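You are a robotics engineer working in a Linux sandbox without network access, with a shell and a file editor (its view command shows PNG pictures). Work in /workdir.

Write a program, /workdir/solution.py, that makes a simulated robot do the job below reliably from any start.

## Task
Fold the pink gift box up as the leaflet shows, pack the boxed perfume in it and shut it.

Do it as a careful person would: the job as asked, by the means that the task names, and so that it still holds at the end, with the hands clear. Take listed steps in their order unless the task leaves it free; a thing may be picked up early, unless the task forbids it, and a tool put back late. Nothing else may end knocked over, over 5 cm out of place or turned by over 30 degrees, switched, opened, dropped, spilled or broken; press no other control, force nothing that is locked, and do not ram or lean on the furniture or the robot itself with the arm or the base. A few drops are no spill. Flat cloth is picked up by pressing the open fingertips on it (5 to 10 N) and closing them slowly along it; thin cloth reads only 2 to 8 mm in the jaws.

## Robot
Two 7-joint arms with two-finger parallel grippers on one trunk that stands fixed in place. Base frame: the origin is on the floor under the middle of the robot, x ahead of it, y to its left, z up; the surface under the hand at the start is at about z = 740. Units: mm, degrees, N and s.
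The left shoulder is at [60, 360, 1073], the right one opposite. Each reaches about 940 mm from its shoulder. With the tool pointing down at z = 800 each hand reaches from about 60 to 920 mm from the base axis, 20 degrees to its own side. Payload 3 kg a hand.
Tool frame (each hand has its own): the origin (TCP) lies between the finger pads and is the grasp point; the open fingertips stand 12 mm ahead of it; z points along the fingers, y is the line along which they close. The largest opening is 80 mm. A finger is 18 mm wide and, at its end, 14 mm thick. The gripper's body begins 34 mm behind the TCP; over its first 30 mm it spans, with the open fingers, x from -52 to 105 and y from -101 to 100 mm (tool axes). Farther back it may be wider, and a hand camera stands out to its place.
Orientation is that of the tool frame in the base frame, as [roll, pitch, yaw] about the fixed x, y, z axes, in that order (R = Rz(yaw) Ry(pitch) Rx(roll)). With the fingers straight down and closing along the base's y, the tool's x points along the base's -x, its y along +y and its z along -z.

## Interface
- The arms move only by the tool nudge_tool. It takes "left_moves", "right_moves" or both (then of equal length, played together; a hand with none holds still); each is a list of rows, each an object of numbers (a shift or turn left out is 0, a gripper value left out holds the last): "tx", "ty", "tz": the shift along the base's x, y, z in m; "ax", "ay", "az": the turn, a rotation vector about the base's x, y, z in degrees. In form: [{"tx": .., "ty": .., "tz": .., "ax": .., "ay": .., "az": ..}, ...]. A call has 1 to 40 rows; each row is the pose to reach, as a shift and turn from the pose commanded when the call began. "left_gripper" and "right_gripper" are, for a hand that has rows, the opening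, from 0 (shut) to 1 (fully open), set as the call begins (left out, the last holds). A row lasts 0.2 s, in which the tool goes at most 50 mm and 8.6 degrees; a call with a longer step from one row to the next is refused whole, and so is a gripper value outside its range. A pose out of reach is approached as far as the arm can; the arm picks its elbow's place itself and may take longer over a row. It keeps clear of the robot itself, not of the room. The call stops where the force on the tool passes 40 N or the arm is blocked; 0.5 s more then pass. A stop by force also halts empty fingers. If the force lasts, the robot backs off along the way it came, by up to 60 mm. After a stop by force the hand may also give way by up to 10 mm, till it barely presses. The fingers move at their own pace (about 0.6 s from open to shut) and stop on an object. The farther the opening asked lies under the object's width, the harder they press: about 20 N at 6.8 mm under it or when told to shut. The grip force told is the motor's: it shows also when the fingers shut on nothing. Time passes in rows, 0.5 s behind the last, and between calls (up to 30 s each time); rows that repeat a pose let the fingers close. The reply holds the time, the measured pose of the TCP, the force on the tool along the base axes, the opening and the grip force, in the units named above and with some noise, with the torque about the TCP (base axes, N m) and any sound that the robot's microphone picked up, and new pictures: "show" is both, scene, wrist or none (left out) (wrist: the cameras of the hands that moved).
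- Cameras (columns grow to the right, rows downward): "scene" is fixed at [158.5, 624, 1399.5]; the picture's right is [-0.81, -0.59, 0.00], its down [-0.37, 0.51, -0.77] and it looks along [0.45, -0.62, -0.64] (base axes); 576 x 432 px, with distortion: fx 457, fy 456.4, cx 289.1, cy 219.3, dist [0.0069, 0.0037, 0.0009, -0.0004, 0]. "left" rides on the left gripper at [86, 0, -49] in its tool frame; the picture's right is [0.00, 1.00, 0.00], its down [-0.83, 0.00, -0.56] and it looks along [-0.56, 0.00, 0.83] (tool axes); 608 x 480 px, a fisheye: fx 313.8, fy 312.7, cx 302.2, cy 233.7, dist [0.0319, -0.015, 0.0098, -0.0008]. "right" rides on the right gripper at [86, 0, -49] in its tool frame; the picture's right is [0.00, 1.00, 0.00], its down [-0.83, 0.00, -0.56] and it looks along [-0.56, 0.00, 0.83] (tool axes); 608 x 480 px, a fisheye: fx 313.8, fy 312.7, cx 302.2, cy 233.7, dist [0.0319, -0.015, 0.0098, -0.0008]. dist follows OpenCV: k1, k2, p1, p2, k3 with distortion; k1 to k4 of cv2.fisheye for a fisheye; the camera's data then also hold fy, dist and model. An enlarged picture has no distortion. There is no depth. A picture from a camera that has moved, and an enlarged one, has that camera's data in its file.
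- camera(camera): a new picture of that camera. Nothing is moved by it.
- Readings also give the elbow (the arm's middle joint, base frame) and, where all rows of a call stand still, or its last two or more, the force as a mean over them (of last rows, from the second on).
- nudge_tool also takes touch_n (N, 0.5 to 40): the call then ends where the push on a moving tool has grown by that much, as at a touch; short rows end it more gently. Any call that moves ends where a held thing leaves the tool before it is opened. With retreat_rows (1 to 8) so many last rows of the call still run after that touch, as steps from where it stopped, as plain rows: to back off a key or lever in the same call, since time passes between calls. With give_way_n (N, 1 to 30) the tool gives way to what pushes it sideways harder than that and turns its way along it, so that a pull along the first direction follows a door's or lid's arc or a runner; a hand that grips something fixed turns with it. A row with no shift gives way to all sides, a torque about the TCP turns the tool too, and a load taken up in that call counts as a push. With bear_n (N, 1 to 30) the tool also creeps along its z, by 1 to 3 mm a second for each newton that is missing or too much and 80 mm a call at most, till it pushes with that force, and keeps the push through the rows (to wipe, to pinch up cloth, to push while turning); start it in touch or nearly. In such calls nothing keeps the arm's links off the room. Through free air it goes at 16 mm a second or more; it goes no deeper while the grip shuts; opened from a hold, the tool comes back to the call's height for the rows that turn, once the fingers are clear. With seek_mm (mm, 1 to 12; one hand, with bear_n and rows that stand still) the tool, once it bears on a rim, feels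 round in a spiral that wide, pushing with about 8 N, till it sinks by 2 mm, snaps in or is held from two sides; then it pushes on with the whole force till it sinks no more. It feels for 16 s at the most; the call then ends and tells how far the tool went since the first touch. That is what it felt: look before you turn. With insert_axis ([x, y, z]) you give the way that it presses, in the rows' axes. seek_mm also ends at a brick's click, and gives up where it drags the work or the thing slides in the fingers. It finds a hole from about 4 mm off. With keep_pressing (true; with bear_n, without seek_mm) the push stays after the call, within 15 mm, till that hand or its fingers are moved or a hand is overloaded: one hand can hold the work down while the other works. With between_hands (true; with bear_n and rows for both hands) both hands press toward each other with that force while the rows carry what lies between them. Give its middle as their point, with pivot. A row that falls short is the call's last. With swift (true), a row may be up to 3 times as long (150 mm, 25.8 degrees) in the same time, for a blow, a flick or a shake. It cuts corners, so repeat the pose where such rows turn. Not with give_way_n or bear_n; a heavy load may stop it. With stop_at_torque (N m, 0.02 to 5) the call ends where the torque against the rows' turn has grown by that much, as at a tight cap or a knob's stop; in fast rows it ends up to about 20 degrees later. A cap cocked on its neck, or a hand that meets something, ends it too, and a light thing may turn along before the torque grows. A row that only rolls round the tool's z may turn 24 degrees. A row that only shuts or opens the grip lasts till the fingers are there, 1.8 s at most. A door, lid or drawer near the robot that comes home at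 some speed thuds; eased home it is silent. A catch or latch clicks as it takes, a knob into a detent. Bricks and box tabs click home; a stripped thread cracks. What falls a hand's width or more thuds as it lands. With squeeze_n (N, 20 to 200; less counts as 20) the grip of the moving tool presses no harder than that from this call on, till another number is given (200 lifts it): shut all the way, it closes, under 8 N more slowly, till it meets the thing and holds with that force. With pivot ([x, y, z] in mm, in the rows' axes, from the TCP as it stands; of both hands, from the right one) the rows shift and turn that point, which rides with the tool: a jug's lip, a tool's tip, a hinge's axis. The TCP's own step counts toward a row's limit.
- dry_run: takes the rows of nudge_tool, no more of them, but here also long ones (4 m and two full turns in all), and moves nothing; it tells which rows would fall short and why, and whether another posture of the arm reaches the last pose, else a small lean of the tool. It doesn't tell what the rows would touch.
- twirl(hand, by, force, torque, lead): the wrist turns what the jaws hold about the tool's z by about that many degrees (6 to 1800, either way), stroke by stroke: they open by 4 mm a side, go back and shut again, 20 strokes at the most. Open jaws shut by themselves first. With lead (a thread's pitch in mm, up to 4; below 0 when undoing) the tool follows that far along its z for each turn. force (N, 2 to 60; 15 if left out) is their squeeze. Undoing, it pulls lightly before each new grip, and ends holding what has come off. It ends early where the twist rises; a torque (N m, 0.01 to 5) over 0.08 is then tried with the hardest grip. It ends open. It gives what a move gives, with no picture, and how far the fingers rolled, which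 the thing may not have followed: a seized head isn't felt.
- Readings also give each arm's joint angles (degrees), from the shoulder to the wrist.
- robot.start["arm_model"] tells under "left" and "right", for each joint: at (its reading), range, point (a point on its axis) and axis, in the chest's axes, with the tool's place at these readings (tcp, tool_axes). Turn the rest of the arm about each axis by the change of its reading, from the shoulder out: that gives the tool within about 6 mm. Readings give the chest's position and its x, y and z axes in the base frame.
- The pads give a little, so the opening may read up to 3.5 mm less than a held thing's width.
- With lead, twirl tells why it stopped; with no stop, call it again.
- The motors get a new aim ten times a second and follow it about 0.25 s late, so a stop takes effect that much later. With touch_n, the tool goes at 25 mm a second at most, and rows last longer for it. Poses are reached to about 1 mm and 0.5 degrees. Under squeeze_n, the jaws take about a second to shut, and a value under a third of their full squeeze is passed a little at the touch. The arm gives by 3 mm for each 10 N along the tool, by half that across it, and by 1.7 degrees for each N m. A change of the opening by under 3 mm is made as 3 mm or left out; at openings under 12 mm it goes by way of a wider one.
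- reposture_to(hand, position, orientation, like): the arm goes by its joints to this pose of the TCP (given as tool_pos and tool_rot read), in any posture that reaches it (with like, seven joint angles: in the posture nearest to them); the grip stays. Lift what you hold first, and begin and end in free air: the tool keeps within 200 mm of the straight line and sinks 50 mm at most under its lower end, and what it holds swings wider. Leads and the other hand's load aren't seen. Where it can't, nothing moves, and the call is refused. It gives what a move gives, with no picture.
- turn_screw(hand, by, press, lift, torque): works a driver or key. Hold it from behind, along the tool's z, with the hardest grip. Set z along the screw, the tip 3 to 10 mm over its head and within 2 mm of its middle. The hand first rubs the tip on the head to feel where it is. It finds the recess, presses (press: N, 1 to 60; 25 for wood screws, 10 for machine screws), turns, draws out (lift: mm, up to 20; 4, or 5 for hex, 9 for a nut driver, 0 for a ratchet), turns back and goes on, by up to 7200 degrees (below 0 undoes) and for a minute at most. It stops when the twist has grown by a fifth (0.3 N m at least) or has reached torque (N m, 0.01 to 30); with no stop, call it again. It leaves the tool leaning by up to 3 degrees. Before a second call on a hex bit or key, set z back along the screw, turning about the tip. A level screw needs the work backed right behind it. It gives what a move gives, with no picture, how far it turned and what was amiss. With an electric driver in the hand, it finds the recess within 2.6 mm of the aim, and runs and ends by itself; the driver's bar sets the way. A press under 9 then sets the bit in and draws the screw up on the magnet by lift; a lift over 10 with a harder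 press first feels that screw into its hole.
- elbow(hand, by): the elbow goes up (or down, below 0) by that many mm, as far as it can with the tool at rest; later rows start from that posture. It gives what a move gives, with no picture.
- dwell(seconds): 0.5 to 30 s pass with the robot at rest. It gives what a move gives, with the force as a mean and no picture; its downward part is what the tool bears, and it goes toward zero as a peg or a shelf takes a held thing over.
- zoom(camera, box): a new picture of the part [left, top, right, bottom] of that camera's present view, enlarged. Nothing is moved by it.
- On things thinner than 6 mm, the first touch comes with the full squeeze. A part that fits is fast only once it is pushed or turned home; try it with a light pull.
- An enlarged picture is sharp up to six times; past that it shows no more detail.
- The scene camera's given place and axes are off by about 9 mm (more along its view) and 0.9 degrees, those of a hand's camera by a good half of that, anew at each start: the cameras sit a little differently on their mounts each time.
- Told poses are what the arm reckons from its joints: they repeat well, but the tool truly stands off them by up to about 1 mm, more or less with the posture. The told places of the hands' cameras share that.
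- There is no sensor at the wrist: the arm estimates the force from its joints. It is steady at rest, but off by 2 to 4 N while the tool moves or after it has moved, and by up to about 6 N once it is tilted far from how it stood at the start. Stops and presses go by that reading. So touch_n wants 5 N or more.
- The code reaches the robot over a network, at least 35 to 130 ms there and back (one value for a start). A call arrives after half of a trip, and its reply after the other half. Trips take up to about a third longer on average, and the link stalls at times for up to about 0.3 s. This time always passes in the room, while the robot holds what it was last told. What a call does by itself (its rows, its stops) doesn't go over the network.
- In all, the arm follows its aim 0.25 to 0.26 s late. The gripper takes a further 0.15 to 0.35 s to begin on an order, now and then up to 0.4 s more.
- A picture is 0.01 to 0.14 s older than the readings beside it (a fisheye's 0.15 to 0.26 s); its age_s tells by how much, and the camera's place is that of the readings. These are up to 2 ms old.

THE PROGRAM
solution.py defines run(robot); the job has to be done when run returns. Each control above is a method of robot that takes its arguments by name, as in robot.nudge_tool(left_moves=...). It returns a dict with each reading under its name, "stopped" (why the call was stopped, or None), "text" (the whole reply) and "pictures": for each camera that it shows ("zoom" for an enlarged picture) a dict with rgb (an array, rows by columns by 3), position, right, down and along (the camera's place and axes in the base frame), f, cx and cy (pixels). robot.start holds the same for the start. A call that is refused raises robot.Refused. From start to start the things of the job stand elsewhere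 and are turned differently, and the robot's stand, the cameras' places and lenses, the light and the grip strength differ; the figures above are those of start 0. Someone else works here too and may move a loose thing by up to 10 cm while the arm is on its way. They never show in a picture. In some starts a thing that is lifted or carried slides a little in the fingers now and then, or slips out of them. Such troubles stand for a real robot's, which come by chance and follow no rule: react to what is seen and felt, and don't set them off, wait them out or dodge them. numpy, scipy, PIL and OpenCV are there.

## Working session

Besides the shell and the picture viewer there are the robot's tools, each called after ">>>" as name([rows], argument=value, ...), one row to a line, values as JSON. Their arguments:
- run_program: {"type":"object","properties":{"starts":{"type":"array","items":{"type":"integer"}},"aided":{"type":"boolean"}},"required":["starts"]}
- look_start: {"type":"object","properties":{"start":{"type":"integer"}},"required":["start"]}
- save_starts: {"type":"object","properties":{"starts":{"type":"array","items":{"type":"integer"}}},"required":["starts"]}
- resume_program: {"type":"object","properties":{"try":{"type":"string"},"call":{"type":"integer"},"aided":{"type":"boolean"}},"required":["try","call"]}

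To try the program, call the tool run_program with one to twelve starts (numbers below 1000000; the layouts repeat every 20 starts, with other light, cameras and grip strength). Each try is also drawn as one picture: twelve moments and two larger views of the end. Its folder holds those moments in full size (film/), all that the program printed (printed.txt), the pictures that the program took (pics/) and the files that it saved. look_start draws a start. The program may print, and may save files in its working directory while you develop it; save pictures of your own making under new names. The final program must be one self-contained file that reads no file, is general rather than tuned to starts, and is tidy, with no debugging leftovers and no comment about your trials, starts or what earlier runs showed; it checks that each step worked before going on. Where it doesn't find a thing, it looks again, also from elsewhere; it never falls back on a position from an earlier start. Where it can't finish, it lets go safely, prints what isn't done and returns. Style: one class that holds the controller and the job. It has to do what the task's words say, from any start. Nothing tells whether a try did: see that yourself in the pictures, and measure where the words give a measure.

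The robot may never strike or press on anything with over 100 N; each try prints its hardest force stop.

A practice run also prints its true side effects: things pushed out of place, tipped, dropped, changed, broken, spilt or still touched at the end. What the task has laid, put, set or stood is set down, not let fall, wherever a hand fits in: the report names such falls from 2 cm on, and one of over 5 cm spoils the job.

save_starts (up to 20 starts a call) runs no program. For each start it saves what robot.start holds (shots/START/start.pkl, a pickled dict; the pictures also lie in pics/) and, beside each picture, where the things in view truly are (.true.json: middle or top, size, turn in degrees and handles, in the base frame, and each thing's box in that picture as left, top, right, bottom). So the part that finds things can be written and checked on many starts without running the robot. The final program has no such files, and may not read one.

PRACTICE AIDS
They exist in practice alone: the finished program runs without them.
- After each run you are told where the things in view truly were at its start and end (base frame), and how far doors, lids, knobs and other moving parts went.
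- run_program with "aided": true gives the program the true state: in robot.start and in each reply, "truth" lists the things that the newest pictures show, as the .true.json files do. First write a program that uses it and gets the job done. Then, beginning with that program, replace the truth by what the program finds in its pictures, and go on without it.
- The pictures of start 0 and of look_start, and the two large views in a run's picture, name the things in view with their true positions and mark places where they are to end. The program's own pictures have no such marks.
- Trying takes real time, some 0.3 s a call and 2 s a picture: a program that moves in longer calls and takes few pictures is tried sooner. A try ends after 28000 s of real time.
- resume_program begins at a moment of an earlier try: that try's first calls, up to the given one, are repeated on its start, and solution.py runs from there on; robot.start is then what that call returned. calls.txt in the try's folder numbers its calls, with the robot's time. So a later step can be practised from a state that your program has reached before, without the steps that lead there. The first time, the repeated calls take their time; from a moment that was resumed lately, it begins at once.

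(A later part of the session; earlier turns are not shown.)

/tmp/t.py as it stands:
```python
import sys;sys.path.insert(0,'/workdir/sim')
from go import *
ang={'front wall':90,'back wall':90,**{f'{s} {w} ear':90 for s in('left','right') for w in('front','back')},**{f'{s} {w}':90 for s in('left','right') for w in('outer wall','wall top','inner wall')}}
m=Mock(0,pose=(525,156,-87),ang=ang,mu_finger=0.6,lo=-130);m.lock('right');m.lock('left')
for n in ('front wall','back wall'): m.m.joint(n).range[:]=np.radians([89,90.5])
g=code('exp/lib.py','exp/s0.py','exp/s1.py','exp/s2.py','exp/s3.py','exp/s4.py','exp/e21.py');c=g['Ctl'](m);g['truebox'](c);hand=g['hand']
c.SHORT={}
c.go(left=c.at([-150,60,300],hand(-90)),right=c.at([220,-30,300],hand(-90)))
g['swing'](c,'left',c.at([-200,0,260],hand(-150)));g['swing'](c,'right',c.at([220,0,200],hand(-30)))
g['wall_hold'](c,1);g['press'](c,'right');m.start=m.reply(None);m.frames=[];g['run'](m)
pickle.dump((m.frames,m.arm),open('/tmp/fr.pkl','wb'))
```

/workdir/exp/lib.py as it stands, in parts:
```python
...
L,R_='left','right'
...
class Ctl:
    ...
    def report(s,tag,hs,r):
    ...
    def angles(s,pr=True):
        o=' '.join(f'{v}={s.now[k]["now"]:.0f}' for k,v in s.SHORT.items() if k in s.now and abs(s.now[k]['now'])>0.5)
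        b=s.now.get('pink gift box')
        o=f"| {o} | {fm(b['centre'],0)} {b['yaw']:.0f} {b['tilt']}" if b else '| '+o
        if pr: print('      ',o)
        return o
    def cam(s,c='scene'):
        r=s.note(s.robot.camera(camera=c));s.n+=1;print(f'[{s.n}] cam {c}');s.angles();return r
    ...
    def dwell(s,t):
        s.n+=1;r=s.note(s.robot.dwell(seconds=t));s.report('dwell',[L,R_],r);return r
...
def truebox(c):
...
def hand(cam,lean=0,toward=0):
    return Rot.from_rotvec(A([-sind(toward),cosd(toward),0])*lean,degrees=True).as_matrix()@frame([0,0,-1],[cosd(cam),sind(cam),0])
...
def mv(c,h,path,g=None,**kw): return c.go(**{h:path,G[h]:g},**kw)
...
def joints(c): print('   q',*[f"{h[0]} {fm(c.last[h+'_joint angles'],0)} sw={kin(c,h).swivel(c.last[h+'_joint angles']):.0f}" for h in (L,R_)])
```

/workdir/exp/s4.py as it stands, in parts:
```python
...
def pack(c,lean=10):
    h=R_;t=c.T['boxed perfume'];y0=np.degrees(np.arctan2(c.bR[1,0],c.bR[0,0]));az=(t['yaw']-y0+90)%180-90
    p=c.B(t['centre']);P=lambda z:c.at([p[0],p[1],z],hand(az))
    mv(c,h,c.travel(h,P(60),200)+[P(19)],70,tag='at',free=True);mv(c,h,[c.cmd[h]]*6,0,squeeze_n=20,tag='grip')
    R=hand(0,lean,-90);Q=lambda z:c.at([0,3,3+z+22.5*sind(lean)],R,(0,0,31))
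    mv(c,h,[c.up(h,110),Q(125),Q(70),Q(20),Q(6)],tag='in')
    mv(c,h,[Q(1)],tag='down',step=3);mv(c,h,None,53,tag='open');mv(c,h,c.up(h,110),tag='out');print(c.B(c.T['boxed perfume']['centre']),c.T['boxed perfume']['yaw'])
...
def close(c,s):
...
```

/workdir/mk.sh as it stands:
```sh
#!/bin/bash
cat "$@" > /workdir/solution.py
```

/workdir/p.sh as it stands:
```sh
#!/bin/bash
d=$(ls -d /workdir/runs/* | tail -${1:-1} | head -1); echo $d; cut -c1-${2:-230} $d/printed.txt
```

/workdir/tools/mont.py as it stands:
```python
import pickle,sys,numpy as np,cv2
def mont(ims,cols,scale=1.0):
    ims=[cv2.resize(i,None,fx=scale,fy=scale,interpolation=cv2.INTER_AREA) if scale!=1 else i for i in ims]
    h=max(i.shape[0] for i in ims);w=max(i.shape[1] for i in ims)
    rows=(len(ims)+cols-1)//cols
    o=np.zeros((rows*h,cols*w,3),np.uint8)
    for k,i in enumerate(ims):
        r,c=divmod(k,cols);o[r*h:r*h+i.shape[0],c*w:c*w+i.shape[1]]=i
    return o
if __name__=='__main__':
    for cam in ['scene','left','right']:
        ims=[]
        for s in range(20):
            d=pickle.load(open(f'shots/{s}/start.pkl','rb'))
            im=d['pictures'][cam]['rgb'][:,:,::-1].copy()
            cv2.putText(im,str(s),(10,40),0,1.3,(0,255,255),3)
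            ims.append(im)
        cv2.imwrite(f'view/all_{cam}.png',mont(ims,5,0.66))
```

View /workdir/view/a.png

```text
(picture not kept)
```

>>> resume_program(try="030_start0", call=156, aided=true)

```text
start 0: the program crashed; ended at 406 s after 34 calls; force stops 0; side effects: gift box left roll is still touched; picture: runs/031_start0/film.png
truly, at the start (base frame, mm): pink gift box middle [532.0, 153.0, 741.0], turned -80.0 degrees; boxed perfume middle [581.0, -165.0, 756.0], turned 160.0 degrees; pink gift box inside top [536.0, 154.0, 743.0], turned -80.0 degrees; pink gift box left wall top middle [505.0, 301.0, 741.0], turned to 0.0 degrees (shut 90.0, open 0.0); pink gift box left outer wall middle [511.0, 269.0, 741.0], turned to -0.0 degrees (shut 90.0, open 0.0); pink gift box left front ear middle [432.0, 245.0, 741.0], turned to -0.0 degrees (shut 90.0, open 0.0); pink gift box left inner wall middle [499.0, 332.0, 741.0], turned to 0.0 degrees (shut 90.0, open 0.0); pink gift box left back ear middle [593.0, 275.0, 741.0], turned to 0.0 degrees (shut 90.0, open 0.0); pink gift box front wall middle [451.0, 138.0, 741.0], turned to 0.0 degrees (shut 90.0, open 0.0); pink gift box back wall middle [614.0, 168.0, 741.0], turned to -0.0 degrees (shut 90.0, open 0.0); pink gift box left lid wing middle [677.0, 280.0, 741.0], turned to 0.0 degrees (shut 90.0, open 0.0); pink gift box lid middle [694.0, 183.0, 741.0], turned to -0.0 degrees (shut 90.0, open 0.0); pink gift box right front ear middle [472.0, 32.0, 741.0], turned to -0.0 degrees (shut 90.0, open 0.0); pink gift box right outer wall middle [553.0, 38.0, 741.0], turned to -0.0 degrees (shut 90.0, open 0.0); pink gift box right back ear middle [632.0, 61.0, 741.0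], turned to 0.0 degrees (shut 90.0, open 0.0); pink gift box right wall top middle [559.0, 6.0, 741.0], turned to 0.0 degrees (shut 90.0, open 0.0)
truly, at the end (base frame, mm): pink gift box middle [527.0, 157.0, 742.0], turned -88.0 degrees; pink gift box inside top [531.0, 157.0, 743.0], turned -88.0 degrees; pink gift box left wall top middle [523.0, 242.0, 799.0], turned to 95.1 degrees (shut 90.0, open 0.0); pink gift box left outer wall middle [523.0, 245.0, 771.0], turned to 89.6 degrees (shut 90.0, open 0.0); pink gift box left inner wall middle [524.0, 239.0, 770.0], turned to 84.9 degrees (shut 90.0, open 0.0); pink gift box left front ear middle [493.0, 241.0, 769.0], turned to 89.5 degrees (shut 90.0, open 0.0); pink gift box tuck flap middle [660.0, 163.0, 884.0], turned to 73.0 degrees (shut 90.0, open 0.0); pink gift box left lid wing middle [610.0, 236.0, 847.0], turned to 94.9 degrees (shut 90.0, open 0.0); pink gift box front wall middle [473.0, 155.0, 771.0], turned to 89.8 degrees (shut 90.0, open 0.0); pink gift box back wall middle [581.0, 159.0, 771.0], turned to 89.3 degrees (shut 90.0, open 0.0); pink gift box lid middle [625.0, 161.0, 830.0], turned to -54.6 degrees (shut 90.0, open 0.0); pink gift box right lid wing middle [616.0, 86.0, 848.0], turned to 95.2 degrees (shut 90.0, open 0.0); pink gift box right wall top middle [530.0, 72.0, 800.0], turned to 89.5 degrees (shut 90.0, open 0.0); pink gift box right inner wall middle [530.0, 76.0, 772.0], turned to 89.8 degrees (shut 90.0, open 0.0); pink gift box right outer wall middle [531.0, 68.0, 772.0], turned to 89.5 degrees (shut 90.0, open 0.0); pink gift box right back ear middle [561.0, 73.0, 770.0], turned to 89.5 degrees (shut 90.0, open 0.0)
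truly, parts that move: pink gift box left wall top turns from 90 (shut) to 0 (open) degrees: 0 at the start, 0 to 95.1 on the way, 95.1 at the end; pink gift box left outer wall turns from 90 (shut) to 0 (open) degrees: -0 at the start, -0 to 90.5 on the way, 89.6 at the end; pink gift box left front ear turns from 90 (shut) to 0 (open) degrees: -0 at the start, -0 to 90.1 on the way, 89.5 at the end; pink gift box left inner wall turns from 90 (shut) to 0 (open) degrees: 0 at the start, 0 to 108.3 on the way, 84.9 at the end; pink gift box left back ear turns from 90 (shut) to 0 (open) degrees: 0 at the start, 0 to 0 on the way, 0 at the end; pink gift box front wall turns from 90 (shut) to 0 (open) degrees: 0 at the start, 0 to 90.8 on the way, 89.8 at the end; pink gift box back wall turns from 90 (shut) to 0 (open) degrees: -0 at the start, -0 to 91.2 on the way, 89.3 at the end; pink gift box left lid wing turns from 90 (shut) to 0 (open) degrees: 0 at the start, 0 to 94.9 on the way, 94.9 at the end
11 | B=90 | 527,155,742 -88 0
[8] dwell t=348 L p=-64,51,112 e=-0.0,0.1,0.3 F=-3,-2,-2 o=11 R p=52,-54,43 e=0.2,0.2,-0.2 F=1,-2,14 o=3 | B=90 | 527,155,742 -88 0
[10] off t=351 L p=-129,37,112 e=-0.5,0.1,0.5 F=-2,0,-3 o=40 | B=90 | 527,155,742 -87 0
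[13] hold t=356 L p=-91,-7,70 e=0.0,0.0,0.0 F=0,-2,21 o=58 | B=90 | 527,155,741 -87 0
   q l -42,41,32,130,66,64,20 sw=22 r -19,72,61,113,-80,32,-7 sw=60
posture right -22,19,33,128,83,68,38 got -21,18,32,128,83,68,38 t=365 
[19] w75 t=370 R p=103,48,112 e=-0.0,0.2,0.5 F=1,2,0 o=40 | B=91 LID=3 | 527,156,744 -88 2
[20] w130 t=373 R p=71,48,112 e=0.5,0.2,-0.2 F=1,0,-2 o=40 | B=91 LID=1 | 527,156,745 -88 2
[21] 27 t=374 R p=64,43,111 e=0.1,-0.1,-0.8 F=-0,0,-2 o=27 | B=90 LID=-1 | 527,156,744 -88 2
[22] sq t=376 R p=64,51,112 e=-0.0,0.0,-0.2 F=-0,1,-2 o=10 | B=90 | 527,156,743 -88 1
[23] dwell t=380 L p=-93,-7,71 e=-1.9,0.3,0.2 F=-3,-2,22 o=58 R p=63,50,112 e=-0.1,-0.1,-0.3 F=-0,0,-2 o=10 | B=90 | 527,157,743 -88 1
[25] off t=382 R p=128,37,112 e=-1.0,0.1,-0.3 F=-0,0,-2 o=40 | B=91 | 527,156,742 -88 0
   q l -42,41,32,130,66,64,20 sw=21 r -22,19,34,128,82,68,38 sw=10
posture right -34,25,72,109,-26,66,-45 got -33,23,70,108,-24,65,-46 t=387 
[28] flap t=390 R p=-0,53,206 e=-0.3,-0.7,-0.5 F=0,1,0 o=40 | B=91 | 527,156,742 -88 0
[29] pinch t=392 R p=-0,53,206 e=-0.2,0.2,0.4 F=0,1,0 o=3 | B=91 LID=-1 | 527,156,742 -88 0
[30] back t=395 R p=1,138,90 e=0.6,2.2,2.7 F=2,2,2 o=3 | B=88 LID=-91 | 527,157,742 -88 0
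[31] dwell t=400 L p=-92,-7,71 e=-1.0,0.1,0.2 F=-1,-0,21 o=58 R p=1,137,89 e=0.7,1.5,1.9 F=1,2,2 o=3 | B=89 LID=-92 | 527,157,742 -88 0
[32] ease t=402 R p=-0,126,152 e=-0.2,1.4,-0.6 F=0,-1,-1 o=3 | B=90 LID=-58 | 527,157,742 -88 0
[33] open t=405 R p=-1,126,153 e=-0.7,1.0,0.5 F=1,-1,-1 o=36 | B=89 LID=-55 | 527,157,742 -88 0
[34] up t=406 R p=-0,126,223 e=-0.2,0.7,0.3 F=1,-1,-1 o=36 | B=89 LID=-55 | 527,157,742 -88 0
   q l -42,41,32,130,67,64,20 sw=21 r 16,49,40,77,-58,54,-20 sw=29
Traceback (most recent call last):
  File "solution.py", line 399, in run
    pack(c);joints(c);truebox(c)
    ~~~~^^^
  File "solution.py", line 365, in pack
    h=R_;t=c.T['boxed perfume'];y0=np.degrees(np.arctan2(c.bR[1,0],c.bR[0,0]));az=(t['yaw']-y0+90)%180-90
           ~~~^^^^^^^^^^^^^^^^^
KeyError: 'boxed perfume'
```

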